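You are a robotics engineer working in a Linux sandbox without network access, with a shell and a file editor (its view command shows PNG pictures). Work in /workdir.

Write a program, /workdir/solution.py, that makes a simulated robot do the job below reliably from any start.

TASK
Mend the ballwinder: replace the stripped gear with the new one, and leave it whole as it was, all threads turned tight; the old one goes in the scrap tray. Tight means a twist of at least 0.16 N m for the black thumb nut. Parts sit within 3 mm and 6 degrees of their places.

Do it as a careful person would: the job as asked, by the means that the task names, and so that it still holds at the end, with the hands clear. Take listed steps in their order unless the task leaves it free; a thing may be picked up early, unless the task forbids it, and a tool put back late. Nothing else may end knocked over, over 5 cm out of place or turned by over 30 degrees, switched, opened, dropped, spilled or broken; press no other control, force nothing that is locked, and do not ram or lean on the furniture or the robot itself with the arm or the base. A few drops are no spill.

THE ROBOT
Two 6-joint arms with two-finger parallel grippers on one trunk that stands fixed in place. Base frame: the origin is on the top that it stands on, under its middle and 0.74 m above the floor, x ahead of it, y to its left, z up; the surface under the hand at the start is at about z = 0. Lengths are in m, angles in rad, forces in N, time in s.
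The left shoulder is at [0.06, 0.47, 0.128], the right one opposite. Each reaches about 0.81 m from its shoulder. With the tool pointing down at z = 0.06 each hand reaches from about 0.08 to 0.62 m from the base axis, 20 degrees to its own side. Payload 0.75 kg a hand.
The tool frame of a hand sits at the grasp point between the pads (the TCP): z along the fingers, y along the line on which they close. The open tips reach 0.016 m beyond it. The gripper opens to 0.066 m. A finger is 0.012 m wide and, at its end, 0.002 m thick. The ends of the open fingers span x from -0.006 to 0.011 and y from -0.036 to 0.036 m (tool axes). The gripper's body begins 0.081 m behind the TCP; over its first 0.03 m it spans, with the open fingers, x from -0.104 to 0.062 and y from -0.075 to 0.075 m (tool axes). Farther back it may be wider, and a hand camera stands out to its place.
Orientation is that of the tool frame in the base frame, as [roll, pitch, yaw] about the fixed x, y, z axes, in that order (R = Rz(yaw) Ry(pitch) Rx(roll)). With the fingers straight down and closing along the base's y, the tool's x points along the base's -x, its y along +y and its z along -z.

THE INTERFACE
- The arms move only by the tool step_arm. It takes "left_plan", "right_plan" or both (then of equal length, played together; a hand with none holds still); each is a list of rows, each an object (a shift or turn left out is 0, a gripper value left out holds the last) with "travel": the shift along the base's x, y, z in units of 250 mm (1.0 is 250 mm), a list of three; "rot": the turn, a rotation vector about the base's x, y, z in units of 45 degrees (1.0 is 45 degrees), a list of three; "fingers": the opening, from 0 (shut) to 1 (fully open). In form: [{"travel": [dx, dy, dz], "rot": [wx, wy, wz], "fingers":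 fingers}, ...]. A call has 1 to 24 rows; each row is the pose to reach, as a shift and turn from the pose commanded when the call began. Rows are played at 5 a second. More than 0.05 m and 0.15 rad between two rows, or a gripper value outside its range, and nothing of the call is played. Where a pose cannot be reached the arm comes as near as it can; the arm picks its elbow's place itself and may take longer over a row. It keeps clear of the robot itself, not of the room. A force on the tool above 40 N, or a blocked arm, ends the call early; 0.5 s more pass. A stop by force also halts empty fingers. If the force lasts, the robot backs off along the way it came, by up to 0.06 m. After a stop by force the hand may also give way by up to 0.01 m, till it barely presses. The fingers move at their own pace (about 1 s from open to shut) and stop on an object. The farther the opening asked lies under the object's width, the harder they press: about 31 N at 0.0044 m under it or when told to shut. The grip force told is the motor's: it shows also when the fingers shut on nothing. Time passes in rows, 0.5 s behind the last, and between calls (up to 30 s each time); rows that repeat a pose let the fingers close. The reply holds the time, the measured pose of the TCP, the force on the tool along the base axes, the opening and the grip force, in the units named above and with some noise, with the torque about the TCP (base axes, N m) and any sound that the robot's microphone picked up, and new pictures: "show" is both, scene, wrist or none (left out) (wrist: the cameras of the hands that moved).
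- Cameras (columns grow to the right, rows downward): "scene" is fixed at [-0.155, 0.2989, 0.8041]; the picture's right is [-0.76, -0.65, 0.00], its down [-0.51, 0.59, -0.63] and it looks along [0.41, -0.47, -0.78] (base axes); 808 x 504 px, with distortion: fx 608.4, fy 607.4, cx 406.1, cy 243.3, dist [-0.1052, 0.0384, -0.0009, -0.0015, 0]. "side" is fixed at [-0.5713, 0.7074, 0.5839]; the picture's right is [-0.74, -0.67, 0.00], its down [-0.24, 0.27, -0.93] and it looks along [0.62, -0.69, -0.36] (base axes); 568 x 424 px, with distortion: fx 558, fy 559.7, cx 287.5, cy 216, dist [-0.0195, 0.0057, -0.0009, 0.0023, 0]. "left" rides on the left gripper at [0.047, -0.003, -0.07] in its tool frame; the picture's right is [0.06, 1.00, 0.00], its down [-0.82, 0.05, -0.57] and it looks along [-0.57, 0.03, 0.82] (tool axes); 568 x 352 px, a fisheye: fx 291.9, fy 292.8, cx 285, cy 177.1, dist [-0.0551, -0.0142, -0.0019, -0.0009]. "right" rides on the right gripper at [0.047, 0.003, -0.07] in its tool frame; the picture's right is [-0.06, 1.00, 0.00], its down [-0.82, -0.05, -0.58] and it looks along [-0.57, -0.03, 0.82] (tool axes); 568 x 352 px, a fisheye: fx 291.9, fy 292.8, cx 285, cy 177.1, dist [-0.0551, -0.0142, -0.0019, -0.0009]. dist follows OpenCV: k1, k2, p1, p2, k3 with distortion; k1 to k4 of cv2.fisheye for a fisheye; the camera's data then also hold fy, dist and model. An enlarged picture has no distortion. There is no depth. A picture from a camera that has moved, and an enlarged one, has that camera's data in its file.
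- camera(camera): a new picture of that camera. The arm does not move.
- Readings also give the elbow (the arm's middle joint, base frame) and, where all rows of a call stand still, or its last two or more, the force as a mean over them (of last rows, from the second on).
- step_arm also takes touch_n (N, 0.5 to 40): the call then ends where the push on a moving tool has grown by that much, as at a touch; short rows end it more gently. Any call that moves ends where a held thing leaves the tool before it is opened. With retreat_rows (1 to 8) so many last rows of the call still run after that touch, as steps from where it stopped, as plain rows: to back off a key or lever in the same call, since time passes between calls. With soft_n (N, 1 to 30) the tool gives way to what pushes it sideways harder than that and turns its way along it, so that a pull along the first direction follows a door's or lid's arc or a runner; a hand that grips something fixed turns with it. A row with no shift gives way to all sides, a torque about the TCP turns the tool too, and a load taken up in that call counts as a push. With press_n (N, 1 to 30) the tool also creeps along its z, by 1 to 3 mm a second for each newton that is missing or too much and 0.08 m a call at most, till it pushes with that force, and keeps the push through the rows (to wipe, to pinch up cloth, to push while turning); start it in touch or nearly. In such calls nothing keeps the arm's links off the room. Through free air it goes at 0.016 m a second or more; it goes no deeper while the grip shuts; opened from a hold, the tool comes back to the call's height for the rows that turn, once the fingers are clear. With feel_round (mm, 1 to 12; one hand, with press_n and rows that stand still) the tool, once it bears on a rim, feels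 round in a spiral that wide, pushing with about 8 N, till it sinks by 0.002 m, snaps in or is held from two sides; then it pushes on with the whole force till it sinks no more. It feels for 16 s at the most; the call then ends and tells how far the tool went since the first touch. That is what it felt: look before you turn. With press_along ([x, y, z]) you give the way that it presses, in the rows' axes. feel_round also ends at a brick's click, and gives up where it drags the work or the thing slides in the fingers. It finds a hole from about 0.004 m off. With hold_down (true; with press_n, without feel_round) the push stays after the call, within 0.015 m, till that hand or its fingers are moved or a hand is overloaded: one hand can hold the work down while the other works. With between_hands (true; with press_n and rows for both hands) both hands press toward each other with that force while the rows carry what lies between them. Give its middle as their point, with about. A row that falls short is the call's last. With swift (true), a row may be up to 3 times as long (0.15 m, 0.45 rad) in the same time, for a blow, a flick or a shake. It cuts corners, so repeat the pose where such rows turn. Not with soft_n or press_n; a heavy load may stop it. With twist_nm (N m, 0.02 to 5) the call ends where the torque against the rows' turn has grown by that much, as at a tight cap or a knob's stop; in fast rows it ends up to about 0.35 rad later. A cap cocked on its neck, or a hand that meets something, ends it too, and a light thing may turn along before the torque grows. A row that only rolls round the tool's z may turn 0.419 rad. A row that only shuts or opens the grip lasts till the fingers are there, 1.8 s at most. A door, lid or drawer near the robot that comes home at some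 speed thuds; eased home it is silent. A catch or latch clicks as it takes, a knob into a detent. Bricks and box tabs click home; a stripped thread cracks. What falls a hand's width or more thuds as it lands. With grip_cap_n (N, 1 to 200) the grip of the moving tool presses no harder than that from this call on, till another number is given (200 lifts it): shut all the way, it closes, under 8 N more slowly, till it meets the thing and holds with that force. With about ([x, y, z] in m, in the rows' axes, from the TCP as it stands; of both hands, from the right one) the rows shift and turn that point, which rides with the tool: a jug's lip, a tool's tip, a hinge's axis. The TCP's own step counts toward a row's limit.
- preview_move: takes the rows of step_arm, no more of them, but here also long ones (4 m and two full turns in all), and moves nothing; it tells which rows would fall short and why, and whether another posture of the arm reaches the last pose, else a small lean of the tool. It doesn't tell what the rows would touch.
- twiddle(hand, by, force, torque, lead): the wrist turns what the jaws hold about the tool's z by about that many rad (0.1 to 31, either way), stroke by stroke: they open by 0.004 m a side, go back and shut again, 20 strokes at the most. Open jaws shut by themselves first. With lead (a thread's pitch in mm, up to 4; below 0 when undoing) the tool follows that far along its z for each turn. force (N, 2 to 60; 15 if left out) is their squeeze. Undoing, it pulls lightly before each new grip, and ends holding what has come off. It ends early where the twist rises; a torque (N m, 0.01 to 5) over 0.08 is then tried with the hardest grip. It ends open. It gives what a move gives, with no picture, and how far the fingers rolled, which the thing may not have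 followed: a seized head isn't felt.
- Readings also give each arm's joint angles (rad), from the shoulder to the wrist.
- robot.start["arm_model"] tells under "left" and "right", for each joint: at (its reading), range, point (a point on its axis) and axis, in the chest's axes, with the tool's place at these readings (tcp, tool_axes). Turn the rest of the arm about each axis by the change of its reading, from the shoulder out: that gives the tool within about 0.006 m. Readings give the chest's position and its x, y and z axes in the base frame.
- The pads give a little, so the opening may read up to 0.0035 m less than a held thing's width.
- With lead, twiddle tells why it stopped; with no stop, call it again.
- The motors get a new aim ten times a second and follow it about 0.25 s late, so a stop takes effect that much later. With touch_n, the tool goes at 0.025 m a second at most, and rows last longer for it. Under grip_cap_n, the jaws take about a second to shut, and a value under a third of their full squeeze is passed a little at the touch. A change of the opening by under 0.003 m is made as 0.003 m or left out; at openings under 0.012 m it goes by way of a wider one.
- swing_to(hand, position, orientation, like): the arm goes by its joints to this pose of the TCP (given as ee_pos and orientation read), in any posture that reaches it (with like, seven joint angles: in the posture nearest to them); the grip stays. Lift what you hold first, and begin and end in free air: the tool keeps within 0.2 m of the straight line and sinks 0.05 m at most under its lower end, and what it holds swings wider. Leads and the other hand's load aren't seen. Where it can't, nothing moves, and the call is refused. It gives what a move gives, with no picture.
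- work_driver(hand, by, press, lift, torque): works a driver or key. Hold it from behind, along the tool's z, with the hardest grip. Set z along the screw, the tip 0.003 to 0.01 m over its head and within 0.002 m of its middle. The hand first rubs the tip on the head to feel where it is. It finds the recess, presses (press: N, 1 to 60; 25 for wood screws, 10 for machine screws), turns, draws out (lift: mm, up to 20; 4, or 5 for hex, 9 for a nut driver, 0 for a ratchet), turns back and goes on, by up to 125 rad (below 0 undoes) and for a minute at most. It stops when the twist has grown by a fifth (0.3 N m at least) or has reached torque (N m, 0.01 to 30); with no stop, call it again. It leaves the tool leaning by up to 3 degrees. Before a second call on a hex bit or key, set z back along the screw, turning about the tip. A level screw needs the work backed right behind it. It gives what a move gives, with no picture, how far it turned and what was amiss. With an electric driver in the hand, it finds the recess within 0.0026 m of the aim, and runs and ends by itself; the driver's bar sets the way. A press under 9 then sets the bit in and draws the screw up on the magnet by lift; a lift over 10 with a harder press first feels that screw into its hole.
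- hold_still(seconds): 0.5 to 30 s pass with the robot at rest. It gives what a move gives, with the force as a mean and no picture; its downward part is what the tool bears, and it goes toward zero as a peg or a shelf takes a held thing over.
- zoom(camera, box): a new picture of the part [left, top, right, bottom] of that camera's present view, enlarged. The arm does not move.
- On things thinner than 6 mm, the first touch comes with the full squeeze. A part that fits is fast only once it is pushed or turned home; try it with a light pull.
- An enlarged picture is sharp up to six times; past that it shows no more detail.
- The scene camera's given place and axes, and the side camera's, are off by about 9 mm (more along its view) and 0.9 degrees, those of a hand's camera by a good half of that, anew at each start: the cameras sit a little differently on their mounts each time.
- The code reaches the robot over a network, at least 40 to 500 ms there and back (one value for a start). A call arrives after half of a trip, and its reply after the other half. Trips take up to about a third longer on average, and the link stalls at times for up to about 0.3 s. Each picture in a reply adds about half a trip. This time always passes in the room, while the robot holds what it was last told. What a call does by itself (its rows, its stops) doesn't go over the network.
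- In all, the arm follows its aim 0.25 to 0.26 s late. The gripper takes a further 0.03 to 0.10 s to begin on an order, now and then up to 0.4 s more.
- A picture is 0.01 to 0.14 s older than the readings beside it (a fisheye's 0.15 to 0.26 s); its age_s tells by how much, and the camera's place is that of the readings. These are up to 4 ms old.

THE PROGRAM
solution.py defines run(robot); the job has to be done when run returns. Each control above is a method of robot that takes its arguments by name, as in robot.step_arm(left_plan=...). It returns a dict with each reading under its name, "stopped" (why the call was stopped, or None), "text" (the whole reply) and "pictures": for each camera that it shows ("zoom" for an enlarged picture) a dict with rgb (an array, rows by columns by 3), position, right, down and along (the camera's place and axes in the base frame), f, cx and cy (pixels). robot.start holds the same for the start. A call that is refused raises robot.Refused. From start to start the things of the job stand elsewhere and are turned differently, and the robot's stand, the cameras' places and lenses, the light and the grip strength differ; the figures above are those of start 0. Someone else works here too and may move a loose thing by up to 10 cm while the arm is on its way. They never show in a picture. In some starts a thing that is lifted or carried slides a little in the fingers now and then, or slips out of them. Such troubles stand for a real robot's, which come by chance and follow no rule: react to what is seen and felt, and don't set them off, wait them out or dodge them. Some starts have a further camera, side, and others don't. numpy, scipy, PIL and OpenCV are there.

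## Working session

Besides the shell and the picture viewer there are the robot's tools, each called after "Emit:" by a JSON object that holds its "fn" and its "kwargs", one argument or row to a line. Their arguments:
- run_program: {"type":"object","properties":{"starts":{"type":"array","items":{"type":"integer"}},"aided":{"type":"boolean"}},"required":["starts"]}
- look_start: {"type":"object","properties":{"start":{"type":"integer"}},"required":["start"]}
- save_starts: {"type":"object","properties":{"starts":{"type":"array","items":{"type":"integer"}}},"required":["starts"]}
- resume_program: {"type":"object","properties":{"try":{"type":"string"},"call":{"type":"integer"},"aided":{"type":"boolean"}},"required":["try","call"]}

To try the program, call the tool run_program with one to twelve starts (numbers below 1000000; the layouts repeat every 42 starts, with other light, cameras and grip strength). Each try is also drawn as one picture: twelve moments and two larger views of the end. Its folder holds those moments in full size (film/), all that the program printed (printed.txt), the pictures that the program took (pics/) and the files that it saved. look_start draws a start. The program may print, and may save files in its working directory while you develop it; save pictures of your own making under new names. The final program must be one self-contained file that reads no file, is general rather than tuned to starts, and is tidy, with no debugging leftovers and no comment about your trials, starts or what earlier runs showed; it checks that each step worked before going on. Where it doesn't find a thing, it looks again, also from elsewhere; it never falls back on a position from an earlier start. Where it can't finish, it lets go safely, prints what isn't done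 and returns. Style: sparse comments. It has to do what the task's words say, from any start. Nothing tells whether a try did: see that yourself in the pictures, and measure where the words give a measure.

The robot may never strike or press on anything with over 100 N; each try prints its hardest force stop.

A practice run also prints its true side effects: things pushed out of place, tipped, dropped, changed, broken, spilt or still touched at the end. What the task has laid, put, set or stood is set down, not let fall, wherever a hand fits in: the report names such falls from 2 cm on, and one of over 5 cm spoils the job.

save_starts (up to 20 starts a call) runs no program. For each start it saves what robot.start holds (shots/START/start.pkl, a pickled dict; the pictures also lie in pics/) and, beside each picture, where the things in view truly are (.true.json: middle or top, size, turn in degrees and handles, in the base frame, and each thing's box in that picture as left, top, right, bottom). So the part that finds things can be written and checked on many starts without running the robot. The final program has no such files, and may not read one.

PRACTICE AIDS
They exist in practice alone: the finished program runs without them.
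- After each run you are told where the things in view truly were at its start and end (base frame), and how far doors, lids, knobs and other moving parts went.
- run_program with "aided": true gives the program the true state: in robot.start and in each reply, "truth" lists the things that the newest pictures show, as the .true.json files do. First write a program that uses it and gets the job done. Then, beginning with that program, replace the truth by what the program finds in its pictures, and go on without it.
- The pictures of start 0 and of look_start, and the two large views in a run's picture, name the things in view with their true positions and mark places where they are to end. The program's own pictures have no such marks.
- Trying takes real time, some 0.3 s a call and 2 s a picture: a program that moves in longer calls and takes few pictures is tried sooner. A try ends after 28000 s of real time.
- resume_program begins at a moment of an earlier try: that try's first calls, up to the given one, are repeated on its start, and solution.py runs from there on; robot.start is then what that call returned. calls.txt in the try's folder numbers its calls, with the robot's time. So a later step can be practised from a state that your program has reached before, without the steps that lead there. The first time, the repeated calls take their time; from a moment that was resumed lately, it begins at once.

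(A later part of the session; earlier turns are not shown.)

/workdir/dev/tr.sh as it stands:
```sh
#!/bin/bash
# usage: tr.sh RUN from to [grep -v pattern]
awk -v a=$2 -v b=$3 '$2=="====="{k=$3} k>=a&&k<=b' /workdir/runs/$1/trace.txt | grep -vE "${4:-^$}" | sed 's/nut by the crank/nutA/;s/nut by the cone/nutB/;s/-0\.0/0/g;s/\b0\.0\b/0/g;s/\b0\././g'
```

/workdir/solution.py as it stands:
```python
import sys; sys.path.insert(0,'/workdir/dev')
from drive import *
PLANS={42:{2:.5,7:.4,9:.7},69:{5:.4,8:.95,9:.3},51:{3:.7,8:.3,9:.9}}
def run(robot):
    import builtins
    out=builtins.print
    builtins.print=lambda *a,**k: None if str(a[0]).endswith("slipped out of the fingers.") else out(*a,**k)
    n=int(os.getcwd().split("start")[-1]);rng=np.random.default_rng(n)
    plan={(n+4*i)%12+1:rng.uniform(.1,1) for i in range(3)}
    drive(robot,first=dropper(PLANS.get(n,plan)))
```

Emit:
{"fn": "run_program", "kwargs": {
  "starts": [42,69,165,166,167,168,190,191,192,193],
  "aided": true
}}

```text
start 42: the program ran to its end; ended at 1620 s after 1466 calls; force stops 0; side effects: none; picture: runs/054_start42/film.png
truly, at the start (base frame, m): large drive gear middle [0.14, 0.097, 0.035], turned -90.0 degrees; spindle pinion middle [0.14, 0.009, 0.035], turned -90.0 degrees; new gear middle [0.114, -0.157, 0.01], turned -24.0 degrees; bridge plate middle [0.14, 0.05, 0.042], turned -90.0 degrees; black thumb nut middle [0.14, 0.15, 0.052], turned -90.0 degrees; black thumb nut middle [0.14, -0.05, 0.052], turned -90.0 degrees; ballwinder crank middle [0.119, 0.097, 0.073], turned -90.0 degrees; winding cone middle [0.14, 0.009, 0.094], turned -90.0 degrees; stripped gear middle [0.14, 0.041, 0.028], turned -90.0 degrees; scrap tray top [0.249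, -0.297, 0.004], turned -79.0 degrees; leaflet middle [0.445, 0.062, 0.133], turned -74.0 degrees; scrap tray middle [0.249, -0.297, 0.013], turned -79.0 degrees; ballwinder base middle [0.14, 0.05, 0.029], turned -90.0 degrees
truly, at the end (base frame, m): large drive gear middle [0.137, 0.096, 0.035], turned -88.0 degrees; spindle pinion middle [0.136, 0.008, 0.035], turned -91.0 degrees; new gear middle [0.137, 0.041, 0.028], turned 171.0 degrees; bridge plate middle [0.137, 0.049, 0.042], turned -90.0 degrees; black thumb nut middle [0.137, 0.149, 0.052], turned -13.0 degrees; black thumb nut middle [0.136, -0.051, 0.052], turned -98.0 degrees; ballwinder crank middle [0.116, 0.096, 0.073], turned -89.0 degrees; winding cone middle [0.136, 0.008, 0.094], turned 33.0 degrees; stripped gear middle [0.249, -0.297, 0.014], turned -160.0 degrees; scrap tray top [0.249, -0.297, 0.004], turned -79.0 degrees; scrap tray middle [0.249, -0.297, 0.013], turned -79.0 degrees; ballwinder base middle [0.137, 0.049, 0.029], turned -90.0 degrees; leaflet middle [0.445, 0.062, 0.133], turned -74.0 degrees
ALL DONE
real 2205

start 69: the program ran to its end; ended at 1430 s after 1358 calls; force stops 0; side effects: none; picture: runs/054_start69/film.png
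truly, at the start (base frame, m): large drive gear middle [0.14, 0.097, 0.035], turned -90.0 degrees; spindle pinion middle [0.14, 0.009, 0.035], turned -90.0 degrees; new gear middle [0.062, -0.14, 0.01], turned -104.0 degrees; bridge plate middle [0.14, 0.05, 0.042], turned -90.0 degrees; black thumb nut middle [0.14, 0.15, 0.052], turned -90.0 degrees; black thumb nut middle [0.14, -0.05, 0.052], turned -90.0 degrees; ballwinder crank middle [0.119, 0.097, 0.073], turned -90.0 degrees; winding cone middle [0.14, 0.009, 0.094], turned -90.0 degrees; stripped gear middle [0.14, 0.041, 0.028], turned -90.0 degrees; scrap tray top [0.177, -0.177, 0.004], turned -68.0 degrees; leaflet middle [0.411, 0.177, 0.133], turned -77.0 degrees; scrap tray middle [0.177, -0.177, 0.013], turned -68.0 degrees; ballwinder base middle [0.14, 0.05, 0.029], turned -90.0 degrees
truly, at the end (base frame, m): large drive gear middle [0.138, 0.096, 0.035], turned -90.0 degrees; spindle pinion middle [0.138, 0.008, 0.035], turned -82.0 degrees; new gear middle [0.138, 0.041, 0.028], turned -24.0 degrees; bridge plate middle [0.138, 0.048, 0.042], turned -90.0 degrees; black thumb nut middle [0.137, 0.149, 0.052], turned -173.0 degrees; black thumb nut middle [0.138, -0.051, 0.052], turned -158.0 degrees; ballwinder crank middle [0.117, 0.096, 0.073], turned -90.0 degrees; winding cone middle [0.138, 0.008, 0.094], turned 35.0 degrees; stripped gear middle [0.177, -0.174, 0.014], turned -144.0 degrees; scrap tray top [0.177, -0.177, 0.004], turned -68.0 degrees; scrap tray middle [0.177, -0.177, 0.013], turned -68.0 degrees; leaflet middle [0.411, 0.177, 0.133], turned -77.0 degrees; ballwinder base middle [0.138, 0.049, 0.029], turned -90.0 degrees
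Setback: there was no room round the bridge.
ALL DONE
real 2100

start 165: the program ran to its end; ended at 1864 s after 1600 calls; force stops 0; side effects: none; picture: runs/054_start165/film.png
truly, at the start (base frame, m): large drive gear middle [0.14, 0.097, 0.035], turned -90.0 degrees; spindle pinion middle [0.14, 0.009, 0.035], turned -90.0 degrees; new gear middle [0.12, -0.167, 0.01], turned 119.0 degrees; bridge plate middle [0.14, 0.05, 0.042], turned -90.0 degrees; black thumb nut middle [0.14, 0.15, 0.052], turned -90.0 degrees; black thumb nut middle [0.14, -0.05, 0.052], turned -90.0 degrees; ballwinder crank middle [0.119, 0.097, 0.073], turned -90.0 degrees; winding cone middle [0.14, 0.009, 0.094], turned -90.0 degrees; stripped gear middle [0.14, 0.041, 0.028], turned -90.0 degrees; scrap tray top [0.235, -0.176, 0.004], turned -78.0 degrees; leaflet middle [0.465, -0.084, 0.133], turned -107.0 degrees; scrap tray middle [0.235, -0.176, 0.013], turned -78.0 degrees; ballwinder base middle [0.14, 0.05, 0.029], turned -90.0 degrees
truly, at the end (base frame, m): large drive gear middle [0.139, 0.094, 0.035], turned -90.0 degrees; spindle pinion middle [0.138, 0.006, 0.035], turned -76.0 degrees; new gear middle [0.138, 0.038, 0.028], turned 143.0 degrees; bridge plate middle [0.139, 0.046, 0.042], turned -91.0 degrees; black thumb nut middle [0.139, 0.147, 0.052], turned 152.0 degrees; black thumb nut middle [0.137, -0.053, 0.052], turned -156.0 degrees; ballwinder crank middle [0.118, 0.094, 0.073], turned -91.0 degrees; winding cone middle [0.138, 0.006, 0.094], turned 20.0 degrees; stripped gear middle [0.264, -0.206, 0.014], turned -105.0 degrees; scrap tray top [0.235, -0.176, 0.004], turned -78.0 degrees; scrap tray middle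 [0.235, -0.176, 0.013], turned -78.0 degrees; ballwinder base middle [0.138, 0.047, 0.029], turned -91.0 degrees; leaflet middle [0.465, -0.084, 0.133], turned -107.0 degrees
Setback: something is in the way under the nut by the cone.
ALL DONE
real 2487

start 166: the program ran to its end; ended at 2066 s after 1729 calls; force stops 0; side effects: none; picture: runs/054_start166/film.png
truly, at the start (base frame, m): large drive gear middle [0.14, 0.097, 0.035], turned -90.0 degrees; spindle pinion middle [0.14, 0.009, 0.035], turned -90.0 degrees; new gear middle [0.195, -0.304, 0.01], turned 37.0 degrees; bridge plate middle [0.14, 0.05, 0.042], turned -90.0 degrees; black thumb nut middle [0.14, 0.15, 0.052], turned -90.0 degrees; black thumb nut middle [0.14, -0.05, 0.052], turned -90.0 degrees; ballwinder crank middle [0.119, 0.097, 0.073], turned -90.0 degrees; winding cone middle [0.14, 0.009, 0.094], turned -90.0 degrees; stripped gear middle [0.14, 0.041, 0.028], turned -90.0 degrees; scrap tray top [0.136, -0.163, 0.004], turned -19.0 degrees; leaflet middle [0.412, 0.161, 0.133], turned -76.0 degrees; scrap tray middle [0.136, -0.163, 0.013], turned -19.0 degrees; ballwinder base middle [0.14, 0.05, 0.029], turned -90.0 degrees
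truly, at the end (base frame, m): large drive gear middle [0.139, 0.096, 0.035], turned -89.0 degrees; spindle pinion middle [0.138, 0.008, 0.035], turned -75.0 degrees; new gear middle [0.139, 0.04, 0.028], turned 33.0 degrees; bridge plate middle [0.139, 0.048, 0.042], turned -90.0 degrees; black thumb nut middle [0.139, 0.149, 0.052], turned 31.0 degrees; black thumb nut middle [0.139, -0.051, 0.052], turned 18.0 degrees; ballwinder crank middle [0.118, 0.096, 0.073], turned -90.0 degrees; winding cone middle [0.138, 0.008, 0.094], turned 39.0 degrees; stripped gear middle [0.138, -0.162, 0.014], turned -115.0 degrees; scrap tray top [0.136, -0.163, 0.004], turned -19.0 degrees; scrap tray middle [0.136, -0.163, 0.013], turned -19.0 degrees; leaflet middle [0.412, 0.161, 0.133], turned -76.0 degrees; ballwinder base middle [0.139, 0.049, 0.029], turned -90.0 degrees
Setback: there was no room round the new gear.
Setback: the new gear has fallen over.
ALL DONE
real 2655

start 167: the program ran to its end; ended at 2961 s after 1774 calls; force stops 0; side effects: none; picture: runs/054_start167/film.png
truly, at the start (base frame, m): large drive gear middle [0.14, 0.097, 0.035], turned -90.0 degrees; spindle pinion middle [0.14, 0.009, 0.035], turned -90.0 degrees; new gear middle [-0.002, -0.161, 0.01], turned 128.0 degrees; bridge plate middle [0.14, 0.05, 0.042], turned -90.0 degrees; black thumb nut middle [0.14, 0.15, 0.052], turned -90.0 degrees; black thumb nut middle [0.14, -0.05, 0.052], turned -90.0 degrees; ballwinder crank middle [0.119, 0.097, 0.073], turned -90.0 degrees; winding cone middle [0.14, 0.009, 0.094], turned -90.0 degrees; stripped gear middle [0.14, 0.041, 0.028], turned -90.0 degrees; scrap tray top [0.134, -0.206, 0.004], turned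 177.0 degrees; leaflet middle [0.382, -0.03, 0.133], turned -70.0 degrees; scrap tray middle [0.134, -0.206, 0.013], turned 177.0 degrees; ballwinder base middle [0.14, 0.05, 0.029], turned -90.0 degrees
truly, at the end (base frame, m): large drive gear middle [0.139, 0.095, 0.035], turned -89.0 degrees; spindle pinion middle [0.139, 0.007, 0.035], turned -90.0 degrees; new gear middle [0.139, 0.039, 0.028], turned 72.0 degrees; bridge plate middle [0.08, 0.17, 0.014], turned -107.0 degrees; black thumb nut middle [0.162, 0.194, 0.008], turned 54.0 degrees; black thumb nut middle [0.212, -0.118, 0.008], turned 60.0 degrees; ballwinder crank middle [0.121, 0.176, 0.019], turned -91.0 degrees; winding cone middle [0.252, -0.3, 0.045], turned -12.0 degrees; stripped gear middle [0.133, -0.203, 0.014], turned -84.0 degrees; scrap tray top [0.134, -0.205, 0.004], turned 177.0 degrees; ballwinder base middle [0.139, 0.048, 0.029], turned -90.0 degrees; leaflet middle [0.382, -0.03, 0.133], turned -70.0 degrees; scrap tray middle [0.134, -0.205, 0.013], turned 177.0 degrees
Setback: there was no room round the bridge.
Setback: there was no room round the bridge.
Setback: there was no room round the bridge.
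Setback: there was no room round the bridge.
Setback: the bridge is nowhere to be seen.
Setback: the bridge is nowhere to be seen.
Setback: the bridge is nowhere to be seen.
Setback: the bridge is nowhere to be seen.
Setback: the bridge is nowhere to be seen.
Setback: there was no room round the bridge.
Setback: there was no room round the bridge.
FAILED in 8 fit the bridge Trouble('too many setbacks')
real 3405

start 168: the program ran to its end; ended at 1461 s after 1452 calls; force stops 0; side effects: none; picture: runs/054_start168/film.png
truly, at the start (base frame, m): large drive gear middle [0.14, 0.097, 0.035], turned -90.0 degrees; spindle pinion middle [0.14, 0.009, 0.035], turned -90.0 degrees; new gear middle [0.114, -0.157, 0.01], turned -24.0 degrees; bridge plate middle [0.14, 0.05, 0.042], turned -90.0 degrees; black thumb nut middle [0.14, 0.15, 0.052], turned -90.0 degrees; black thumb nut middle [0.14, -0.05, 0.052], turned -90.0 degrees; ballwinder crank middle [0.119, 0.097, 0.073], turned -90.0 degrees; winding cone middle [0.14, 0.009, 0.094], turned -90.0 degrees; stripped gear middle [0.14, 0.041, 0.028], turned -90.0 degrees; scrap tray top [0.249, -0.297, 0.004], turned -79.0 degrees; leaflet middle [0.445, 0.062, 0.133], turned -74.0 degrees; scrap tray middle [0.249, -0.297, 0.013], turned -79.0 degrees; ballwinder base middle [0.14, 0.05, 0.029], turned -90.0 degrees
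truly, at the end (base frame, m): large drive gear middle [0.139, 0.096, 0.035], turned -88.0 degrees; spindle pinion middle [0.139, 0.008, 0.035], turned -83.0 degrees; new gear middle [0.139, 0.04, 0.028], turned -24.0 degrees; bridge plate middle [0.139, 0.048, 0.042], turned -90.0 degrees; black thumb nut middle [0.139, 0.149, 0.052], turned 19.0 degrees; black thumb nut middle [0.138, -0.051, 0.052], turned -36.0 degrees; ballwinder crank middle [0.118, 0.096, 0.073], turned -91.0 degrees; winding cone middle [0.139, 0.008, 0.094], turned 90.0 degrees; stripped gear middle [0.25, -0.296, 0.014], turned -144.0 degrees; scrap tray top [0.249, -0.297, 0.004], turned -79.0 degrees; scrap tray middle [0.249, -0.297, 0.013], turned -79.0 degrees; ballwinder base middle [0.138, 0.049, 0.029], turned -90.0 degrees; leaflet middle [0.445, 0.062, 0.133], turned -74.0 degrees
Setback: there was no room round the bridge.
Setback: there was no room round the nut by the crank.
ALL DONE
real 2069

start 190: the program ran to its end; ended at 1734 s after 1638 calls; force stops 0; side effects: none; picture: runs/054_start190/film.png
truly, at the start (base frame, m): large drive gear middle [0.11, -0.147, 0.035], turned 90.0 degrees; spindle pinion middle [0.11, -0.059, 0.035], turned 90.0 degrees; new gear middle [0.162, 0.06, 0.01], turned 35.0 degrees; bridge plate middle [0.11, -0.1, 0.042], turned 90.0 degrees; black thumb nut middle [0.11, -0.2, 0.052], turned 90.0 degrees; black thumb nut middle [0.11, 0.0, 0.052], turned 90.0 degrees; ballwinder crank middle [0.131, -0.147, 0.073], turned 90.0 degrees; winding cone middle [0.11, -0.059, 0.094], turned 90.0 degrees; stripped gear middle [0.11, -0.091, 0.028], turned 90.0 degrees; scrap tray top [0.209, 0.235, 0.004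], turned 73.0 degrees; scrap tray middle [0.209, 0.235, 0.013], turned 73.0 degrees; ballwinder base middle [0.11, -0.1, 0.029], turned 90.0 degrees
truly, at the end (base frame, m): large drive gear middle [0.108, -0.142, 0.035], turned 89.0 degrees; spindle pinion middle [0.108, -0.055, 0.035], turned 86.0 degrees; new gear middle [0.108, -0.086, 0.028], turned 57.0 degrees; bridge plate middle [0.108, -0.095, 0.042], turned 90.0 degrees; black thumb nut middle [0.109, -0.196, 0.052], turned -96.0 degrees; black thumb nut middle [0.107, 0.004, 0.052], turned 67.0 degrees; ballwinder crank middle [0.129, -0.142, 0.073], turned 90.0 degrees; winding cone middle [0.108, -0.055, 0.094], turned -45.0 degrees; stripped gear middle [0.209, 0.233, 0.014], turned 145.0 degrees; scrap tray top [0.209, 0.235, 0.004], turned 73.0 degrees; scrap tray middle [0.209, 0.235, 0.013], turned 73.0 degrees; ballwinder base middle [0.108, -0.096, 0.029], turned 90.0 degrees
Setback: there was no room round the crank.
Setback: there was no room round the crank.
Setback: there was no room round the crank.
ALL DONE
real 2390

start 191: the program ran to its end; ended at 3909 s after 2791 calls; force stops 0; side effects: wool cone on the floor; picture: runs/054_start191/film.png
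truly, at the start (base frame, m): large drive gear middle [0.14, 0.097, 0.035], turned -90.0 degrees; spindle pinion middle [0.14, 0.009, 0.035], turned -90.0 degrees; new gear middle [0.119, -0.169, 0.01], turned 58.0 degrees; bridge plate middle [0.14, 0.05, 0.042], turned -90.0 degrees; black thumb nut middle [0.14, 0.15, 0.052], turned -90.0 degrees; black thumb nut middle [0.14, -0.05, 0.052], turned -90.0 degrees; ballwinder crank middle [0.119, 0.097, 0.073], turned -90.0 degrees; winding cone middle [0.14, 0.009, 0.094], turned -90.0 degrees; stripped gear middle [0.14, 0.041, 0.028], turned -90.0 degrees; scrap tray top [0.267, -0.207, 0.004], turned -74.0 degrees; leaflet middle [0.396, 0.176, 0.133], turned -86.0 degrees; scrap tray middle [0.267, -0.207, 0.013], turned -74.0 degrees; ballwinder base middle [0.14, 0.05, 0.029], turned -90.0 degrees
truly, at the end (base frame, m): large drive gear middle [0.137, 0.093, 0.035], turned -92.0 degrees; spindle pinion middle [0.137, 0.005, 0.035], turned -87.0 degrees; new gear middle [0.137, 0.038, 0.028], turned 81.0 degrees; bridge plate middle [0.137, 0.046, 0.042], turned -90.0 degrees; black thumb nut middle [0.137, 0.146, 0.052], turned -79.0 degrees; black thumb nut middle [0.137, -0.054, 0.052], turned 97.0 degrees; ballwinder crank middle [0.116, 0.093, 0.073], turned -90.0 degrees; stripped gear middle [0.27, -0.205, 0.014], turned -144.0 degrees; scrap tray top [0.267, -0.207, 0.004], turned -74.0 degrees; scrap tray middle [0.267, -0.207, 0.013], turned -74.0 degrees; leaflet middle [0.396, 0.176, 0.133], turned -86.0 degrees; ballwinder base middle [0.137, 0.046, 0.029], turned -90.0 degrees
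Setback: the cone is nowhere to be seen.
Setback: the cone is nowhere to be seen.
Setback: the cone is nowhere to be seen.
Setback: the cone is nowhere to be seen.
Setback: there was no room round the cone.
Setback: the cone is nowhere to be seen.
Setback: the cone is nowhere to be seen.
Setback: the cone is nowhere to be seen.
Setback: the cone is nowhere to be seen.
Setback: the cone is nowhere to be seen.
Setback: the cone is nowhere to be seen.
FAILED in 12 fit the cone Trouble('too many setbacks')
real 4290

start 192: the program ran to its end; ended at 556 s after 395 calls; force stops 0; side effects: none; picture: runs/054_start192/film.png
truly, at the start (base frame, m): large drive gear middle [0.16, -0.097, 0.035], turned 90.0 degrees; spindle pinion middle [0.16, -0.009, 0.035], turned 90.0 degrees; new gear middle [0.122, 0.123, 0.01], turned 164.0 degrees; bridge plate middle [0.16, -0.05, 0.042], turned 90.0 degrees; black thumb nut middle [0.16, -0.15, 0.052], turned 90.0 degrees; black thumb nut middle [0.16, 0.05, 0.052], turned 90.0 degrees; ballwinder crank middle [0.181, -0.097, 0.073], turned 90.0 degrees; winding cone middle [0.16, -0.009, 0.094], turned 90.0 degrees; stripped gear middle [0.16, -0.041, 0.028], turned 90.0 degrees; scrap tray top [0.201, 0.248, 0.004], turned 90.0 degrees; ballwinder base middle [0.16, -0.05, 0.029], turned 90.0 degrees; scrap tray middle [0.201, 0.248, 0.013], turned 90.0 degrees
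truly, at the end (base frame, m): large drive gear middle [0.16, -0.097, 0.035], turned 91.0 degrees; spindle pinion middle [0.16, -0.009, 0.035], turned 84.0 degrees; new gear middle [0.122, 0.123, 0.01], turned 164.0 degrees; bridge plate middle [0.16, -0.05, 0.042], turned 90.0 degrees; black thumb nut middle [0.16, -0.15, 0.052], turned 90.0 degrees; black thumb nut middle [0.16, 0.05, 0.052], turned 90.0 degrees; ballwinder crank middle [0.181, -0.096, 0.073], turned 91.0 degrees; winding cone middle [0.084, -0.184, 0.02], turned 91.0 degrees; stripped gear middle [0.16, -0.041, 0.028], turned 90.0 degrees; scrap tray top [0.201, 0.248, 0.004], turned 90.0 degrees; ballwinder base middle [0.16, -0.05, 0.029], turned 90.0 degrees; scrap tray middle [0.201, 0.248, 0.013], turned 90.0 degrees; leaflet middle [-0.205, 0.086, 0.133], turned 88.0 degrees
Setback: the cone isn't where it was.
Setback: the cone isn't where it was.
Setback: the cone isn't where it was.
Setback: the cone isn't where it was.
Setback: the cone isn't where it was.
Setback: the cone isn't where it was.
Setback: the cone isn't where it was.
Setback: the cone isn't where it was.
Setback: the cone isn't where it was.
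Setback: the cone isn't where it was.
Setback: the cone isn't where it was.
FAILED in 1 take off the cone Trouble('too many setbacks')
real 628

start 193: the program ran to its end; ended at 1975 s after 1643 calls; force stops 0; side effects: none; picture: runs/054_start193/film.png
truly, at the start (base frame, m): large drive gear middle [0.14, 0.097, 0.035], turned -90.0 degrees; spindle pinion middle [0.14, 0.009, 0.035], turned -90.0 degrees; new gear middle [0.034, 0.112, 0.01], turned 25.0 degrees; bridge plate middle [0.14, 0.05, 0.042], turned -90.0 degrees; black thumb nut middle [0.14, 0.15, 0.052], turned -90.0 degrees; black thumb nut middle [0.14, -0.05, 0.052], turned -90.0 degrees; ballwinder crank middle [0.119, 0.097, 0.073], turned -90.0 degrees; winding cone middle [0.14, 0.009, 0.094], turned -90.0 degrees; stripped gear middle [0.14, 0.041, 0.028], turned -90.0 degrees; scrap tray top [0.226, -0.256, 0.004], turned -111.0 degrees; leaflet middle [0.393, 0.133, 0.133], turned -104.0 degrees; ballwinder base middle [0.14, 0.05, 0.029], turned -90.0 degrees; scrap tray middle [0.226, -0.256, 0.013], turned -111.0 degrees
truly, at the end (base frame, m): large drive gear middle [0.137, 0.097, 0.035], turned -89.0 degrees; spindle pinion middle [0.137, 0.009, 0.035], turned -76.0 degrees; new gear middle [0.137, 0.041, 0.028], turned -3.0 degrees; bridge plate middle [0.137, 0.049, 0.042], turned -90.0 degrees; black thumb nut middle [0.136, 0.15, 0.052], turned 140.0 degrees; black thumb nut middle [0.137, -0.05, 0.052], turned -101.0 degrees; ballwinder crank middle [0.116, 0.097, 0.073], turned -90.0 degrees; winding cone middle [0.137, 0.009, 0.094], turned 36.0 degrees; stripped gear middle [0.227, -0.256, 0.014], turned -163.0 degrees; scrap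 tray top [0.226, -0.256, 0.004], turned -111.0 degrees; scrap tray middle [0.226, -0.256, 0.013], turned -111.0 degrees; leaflet middle [0.393, 0.133, 0.133], turned -104.0 degrees; ballwinder base middle [0.137, 0.05, 0.029], turned -90.0 degrees
ALL DONE
real 2547
```

```bash
cd /workdir && ls && ls dev && wc -l src/* && cat dev/tr.sh && cp dev/built_051.py solution.py
```

```text
dev
pics
runs
shots
solution.py
src
start0
__pycache__
a.png
b.png
b12.png
b14.png
b16.png
build.py
built_047.py
built_051.py
c.png
calls.py
clear.py
clear2.py
clear3.py
cstat.py
d.png
dead.py
draw.py
drift.py
drive.py
ed.py
ex.py
fing.py
fr.py
fr2.py
guess.py
h.py
joints.py
kin.py
land.py
look.py
m0.png
m1.png
m2.png
m3.png
m4.png
meas.py
meas2.py
meas3.py
mont.py
obs.pkl
orth.py
ov.py
plot.py
sag.py
solution_032.py
src_028
src_030
src_old
strokes.py
stub.py
stub_drop.py
stub_move.py
t_find.py
t_spot.py
tips.py
tipz.py
tone.py
tr.sh
wind.py
wound.py
      0 src/__pycache__
     86 src/a_geom.py
    394 src/b_view.py
    160 src/c_shapes.py
    259 src/d_hand.py
     38 src/devlog.py
    396 src/e_bench.py
    585 src/f_job.py
   1918 totalwc: src/__pycache__: Is a directory
```

```bash
cd /workdir && dev/tr.sh 054_start192 1 1 | cut -c1-220 | head -120
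```

```text
33 ===== 1 take off the cone t=39 real=48
34 route right [152.7 -101.3 113.1] roll -2.4 lack 0 z [260.9 113.1]
39 look r [1.5 1.5 -5.6 .1 -1.0 .2] [1.0 .8 .2] .78
42 route left [154.8 -1.3 187.0] roll 2.2 lack 0 z [261.7 187.0]
47 look l [2.6 -1.7 -.2 -1.3 -.4 -.2] [.8 -.4 -.2] .85
47 locate cone [.1 -.6 .5 .6 .3 0] .69 .77 True true-est [1.1 .4 -.5] tilt 0
52 look l [-.4 -.3 -.7 -.2 0 0] [.2 -.6 0] .84
52 locate cone [0 .2 .1 0 -.2 0] .76 .78 True true-est [.9 .2 -.6] tilt 0
56 look l [.1 .2 -1.2 -.3 0 .1] [.1 -1.1 -.1] .81
56 locate cone [0 .5 -.6 -.5 .1 0] .62 .78 True true-est [-0 .2 -0] tilt 0
60 hand round l tip [41.4 0 113.6] ax [-.2 .2] roll 2.1 F [.8 -3.3 -2.6] Tz .02 op 46.0
61 hand shut l tip [41.9 -1.0 114.5] ax [.1 .3] roll 2.1 F [.6 -.5 .4] Tz .00 op 25.7
64 hand push r tip [-45.7 -.9 72.6] ax [.5 27.4] roll -2.4 F [-1.6 -6.7 21.1] Tz 02 op 0
64 hand up l tip [41.9 -1.0 114.5] ax [.1 .3] roll 2.1 F [.6 -.5 .4] Tz .00 op 25.7
65 hand up l tip [41.8 -1.0 114.7] ax [.1 .3] roll 2.1 F [-.4 3.6 -10.5] Tz 04 op 25.7
66 !! step_arm heard: pop
66 hand up l tip [40.2 -1.7 119.6] ax [.3 -.1] roll 2.1 F [.1 -.5 -3.2] Tz 01 op 25.7
67 hand up l tip [39.8 -1.7 126.3] ax [.2 -.3] roll 2.1 F [0 -1.8 -4.1] Tz .03 op 25.7
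68 hand up l tip [38.7 -1.8 133.9] ax [.3 -.6] roll 2.1 F [.3 -1.3 -3.7] Tz 01 op 25.7
73 route right [210.0 -380.0 260.0] roll .2 lack 0 z [104.1 260.0]
78 look l [.3 -.1 .5 -.2 .1 -.1] [-.1 -.3 .1] .91
78 locate cone [.7 1.6 .6 1.3 -.6 .7] .60 .77 True true-est [-.5 .9 -.6] tilt 1
78 place cone [272.0 112.0] -15 43
78 route left [273.9 108.7 120.8] roll 0 lack 0 z [166.4 140.8]
79 DROP cone [102.2 -71.0 78.3]
80 !! step_arm heard: thud
80 SETBACK the cone slipped out of the fingers
82 route left [210.0 380.0 260.0] roll -.2 lack 0 z [197.3 260.0]
85 route left [203.1 118.7 125.0] roll 0 lack 0 z [260.5 125.0]
90 look l [.1 -.2 -1.9 -.1 -.5 .1] [0 -.5 -.1] .84
90 spot cone [130.2 -48.0 -51.0 -20.4 128.8 95.6] tilt 100 .61 .29 true-est [-234.3 275.4 -.1] tilt 100
90 spot cone [114.8 -13.9 -51.0 82.7 67.0 20.6] tilt 100 .75 .16 true-est [-202.1 298.8 -.1] tilt 100
90 spot cone [112.5 -22.6 -51.0 74.0 78.0 31.0] tilt 100 .74 .16 true-est [-204.2 300.9 -.1] tilt 100
90 locate cone [.2 0 .6 -.1 .3 0] .26 .01 False true-est [-175.1 76.4 -77.6] tilt 100
90 route left [210.0 380.0 260.0] roll -.2 lack 0 z [122.0 260.0]
93 route right [309.2 -240.0 145.2] roll 0 lack 0 z [263.5 145.2]
98 look r [2.0 -.2 -.7 -.1 -.3 .3] [.9 1.1 0] .76
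98 spot cone [139.2 -413.1 -51.0 -20.4 128.8 95.6] tilt 100 .60 .24 true-est [132 287 -.1] tilt 100
98 spot cone [139.2 -410.6 -51.0 -20.4 128.8 95.6] tilt 100 .60 .13 true-est [129.5 287 -.1] tilt 100
98 locate cone [0 0 1.8 0 0 0] .01 .33 False true-est [-175 76 -78.8] tilt 100
99 route right [71.9 -241.8 144.6] roll 0 lack 0 z [143.3 144.6]
104 look r [-1.0 .2 -1.4 -.1 -.2 -.2] [.4 .4 .2] .79
104 spot cone [-191.5 -239.9 -51.1 59.3 91.5 45.9] tilt 99 .87 .73 true-est [1 -1.5 -.8] tilt 100
104 spot cone [-191.5 -239.9 -51.0 59.3 91.6 45.9] tilt 99 .87 .71 true-est [1 -1.5 -.8] tilt 100
104 spot cone [-190.6 -240.9 -49.3 59.2 94.1 45.6] tilt 101 .82 .54 true-est [1.1 -1 -1] tilt 100
104 locate cone [-.1 .1 4.6 -.1 0 0] .27 .18 False true-est [-175.1 75.8 -81.6] tilt 100
104 route right [74.6 -210.1 80.9] roll 0 lack 0 z [145.5 120.9]
109 look r [-.6 -1.0 0 .1 0 0] [0 .3 0] .82
109 spot cone [-.4 -.2 .1 -.1 -.3 -.1] tilt 99 .90 .50 true-est [1.6 -2 -1.1] tilt 100
109 spot cone [1.0 -1.5 2.3 -.3 2.5 1.5] tilt 102 .97 .42 true-est [1.6 -1.2 -1.2] tilt 100
109 spot cone [82.9 3.5 .1 -1.4 -.2 173.8] tilt 100 .75 .23 true-est [2.6 -7.2 -.1] tilt 100
109 locate cone [0 0 -1.2 0 0 0] .25 .41 False true-est [-175 76 -75.8] tilt 100
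109 route right [85.8 -179.4 88.1] roll -1.4 lack 0 z [140.4 140.4]
114 look r [.7 .8 -.7 .1 0 .1] [-.1 -.1 0] .83
114 locate cone [3.9 1.3 .7 -.5 4.4 .6] .40 .65 False true-est [-.2 1.3 1.6] tilt 100
114 locate cone [3.9 1.3 .9 -.5 4.5 .6] .40 .65 False true-est [-.2 1.3 1.5] tilt 100
114 SETBACK the cone isn't where it was
116 route right [210.0 -380.0 260.0] roll .2 lack 0 z [122.4 260.0]
119 route right [43.0 -233.6 125.0] roll -.6 lack 0 z [261.4 125.0]
124 look r [-.4 0 -.3 -.1 -.1 -.1] [.1 .1 .1] .74
124 spot cone [.2 .4 -.1 .1 .7 .3] tilt 99 1.00 .83 true-est [.8 -2.1 -.5] tilt 100
124 spot cone [.2 .4 -.1 .1 .8 .4] tilt 99 1.00 .82 true-est [.8 -2.1 -.5] tilt 100
124 spot cone [.2 .4 -.1 -.1 .7 .4] tilt 99 .94 .82 true-est [.8 -2.1 -.5] tilt 100
124 locate cone [-.1 0 -9.5 0 -.1 0] .29 .33 False true-est [-175 75.9 -67.5] tilt 100
124 route right [74.3 -209.7 80.6] roll 0 lack 0 z [140.6 140.6]
129 look r [-.4 -.7 .1 0 -.1 0] [.1 .1 0] .81
129 spot cone [.2 -.5 -.1 -2.2 -1.1 0] tilt 99 .81 .53 true-est [1.6 -2 -1.1] tilt 100
129 spot cone [2.2 -2.4 3.1 -.4 3.0 2.1] tilt 103 .87 .46 true-est [1.7 -.8 -1.2] tilt 100
129 spot cone [2.2 -2.4 3.1 -.4 3.1 2.1] tilt 103 .87 .46 true-est [1.7 -.8 -1.2] tilt 100
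129 locate cone [0 0 -1.7 0 0 0] .06 .43 False true-est [-175 76 -75.3] tilt 100
129 route right [86.2 -179.5 88.0] roll -1.4 lack 0 z [138.7 138.7]
134 look r [.7 .8 -.6 .1 0 0] [-.2 -.1 0] .84
134 locate cone [3.7 1.4 .6 -.5 4.5 .6] .49 .89 True true-est [-.3 1.3 1.7] tilt 100
138 look r [-.2 .1 -.2 0 0 .1] [.1 0 0] .80
138 locate cone [1.1 0 -1.5 .3 -2.5 .3] .41 .68 False true-est [-.5 2.7 1.3] tilt 100
138 locate cone [1.1 0 -1.5 .3 -2.5 .3] .41 .68 False true-est [-.5 2.7 1.3] tilt 100
138 SETBACK the cone isn't where it was
140 route right [210.0 -380.0 260.0] roll .2 lack 0 z [114.9 260.0]
143 route right [75.2 -241.1 125.0] roll 0 lack 0 z [261.4 125.0]
148 look r [-.2 -.4 -.8 -.1 -.1 0] [.1 .1 0] .77
148 spot cone [-3.5 -.9 -.9 2.7 -4.1 -1.1] tilt 99 .91 .60 true-est [1.2 -1.7 -.8] tilt 100
148 spot cone [-3.5 -.9 -.9 2.7 -4.1 -1.1] tilt 99 .91 .58 true-est [1.2 -1.7 -.8] tilt 100
148 spot cone [-3.5 -1.3 -.2 .4 -4.4 -.6] tilt 99 .87 .59 true-est [1.6 -1.7 -1.5] tilt 100
148 locate cone [-.2 .1 9.5 -.1 -.2 0] .34 .19 False true-est [-175.2 75.7 -86.5] tilt 100
148 route right [89.4 -207.2 80.9] roll .6 lack 0 z [140.9 140.9]
153 look r [.2 -.1 -.9 .1 0 .1] [0 .1 -.1] .73
153 spot cone [1.2 -.4 -.9 1.4 -.6 -.2] tilt 98 .90 .56 true-est [1.8 -.2 -.4] tilt 100
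153 spot cone [1.2 -.5 -.8 .1 -.5 .1] tilt 98 .90 .55 true-est [1.8 -.2 -.4] tilt 100
153 spot cone [1.2 -.5 -.7 -.1 -.3 .2] tilt 98 .81 .54 true-est [1.8 -.2 -.3] tilt 100
153 locate cone [0 0 0 0 0 0] .21 .01 False true-est [-175 76 -77] tilt 100
153 route right [82.7 -180.0 87.5] roll 1.8 lack 0 z [139.5 139.5]
158 look r [0 0 -.1 0 0 0] [0 -.4 0] .59 .61
158 locate cone [1.6 .1 .9 .2 -1.9 1.2] .60 .66 True true-est [.4 1.5 -2.9] tilt 100
162 look r [0 0 -.1 0 0 0] [0 .1 0] .78
162 locate cone [.6 .5 -.5 -.5 3.7 -.2] .36 .62 False true-est [.2 1.7 .5] tilt 100
162 locate cone [0 .3 .2 -.1 .6 0] .55 .62 True true-est [.2 1.4 -2.7] tilt 100
167 look r [0 .2 0 0 0 0] [0 -.1 0] .72
167 locate cone [.6 .1 -1.1 -.4 3.4 -.2] .39 .77 False true-est [.2 1.6 1.1] tilt 100
167 locate cone [.6 .1 -1.1 -.4 3.4 -.2] .38 .77 False true-est [.2 1.6 1.1] tilt 100
167 SETBACK the cone isn't where it was
169 route right [210.0 -380.0 260.0] roll .2 lack 0 z [110.1 260.0]
172 route right [75.2 -241.5 125.0] roll 0 lack 0 z [263.3 125.0]
177 look r [-.2 -.2 -.8 -.1 -.1 -.1] [.1 .2 .1] .76
177 spot cone [-2.5 -.1 -.1 -1.6 2.0 -1.0] tilt 99 .86 .58 true-est [1.2 -1.8 -.8] tilt 100
177 spot cone [-2.5 -.1 -.2 -1.6 2.0 -1.0] tilt 99 .86 .58 true-est [1.2 -1.8 -.8] tilt 100
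177 spot cone [-2.5 -.3 .3 -3.9 1.6 -.7] tilt 99 .82 .60 true-est [1.5 -1.7 -1.4] tilt 100
177 locate cone [-.1 0 3.5 -.1 -.1 0] .27 .22 False true-est [-175.1 75.9 -80.5] tilt 100
177 route right [50.6 -194.8 80.9] roll -1.1 lack 0 z [140.9 140.9]
182 look r [-.3 0 1.1 0 0 -.1] [0 0 .1] .81
182 spot cone [-.6 .2 -.1 0 .5 .6] tilt 99 .91 .71 true-est [.4 -2.8 -.3] tilt 100
182 spot cone [-.6 .2 -.1 0 .5 .6] tilt 99 .90 .71 true-est [.4 -2.8 -.3] tilt 100
182 spot cone [-.6 .2 -.2 -.2 .4 .7] tilt 99 .84 .71 true-est [.4 -2.8 -.3] tilt 100
182 locate cone [0 0 2.5 -.1 0 0] .12 .02 False true-est [-175.1 76 -79.5] tilt 100
182 route right [85.8 -178.3 87.2] roll -1.4 lack 0 z [121.5 121.5]
187 look r [.6 .4 -.9 .1 0 .1] [-.4 0 -.1] .85
187 locate cone [4.0 1.1 .7 -.4 3.7 -.1] .39 .62 False true-est [-.5 1.3 1.8] tilt 100
187 locate cone [4.0 1.1 .8 -.4 3.7 -.1] .40 .62 False true-est [-.5 1.2 1.8] tilt 100
187 SETBACK the cone isn't where it was
189 route right [210.0 -380.0 260.0] roll .2 lack 0 z [120.8 260.0]
192 route right [134.2 -156.6 125.0] roll 2.2 lack 0 z [259.4 125.0]
```

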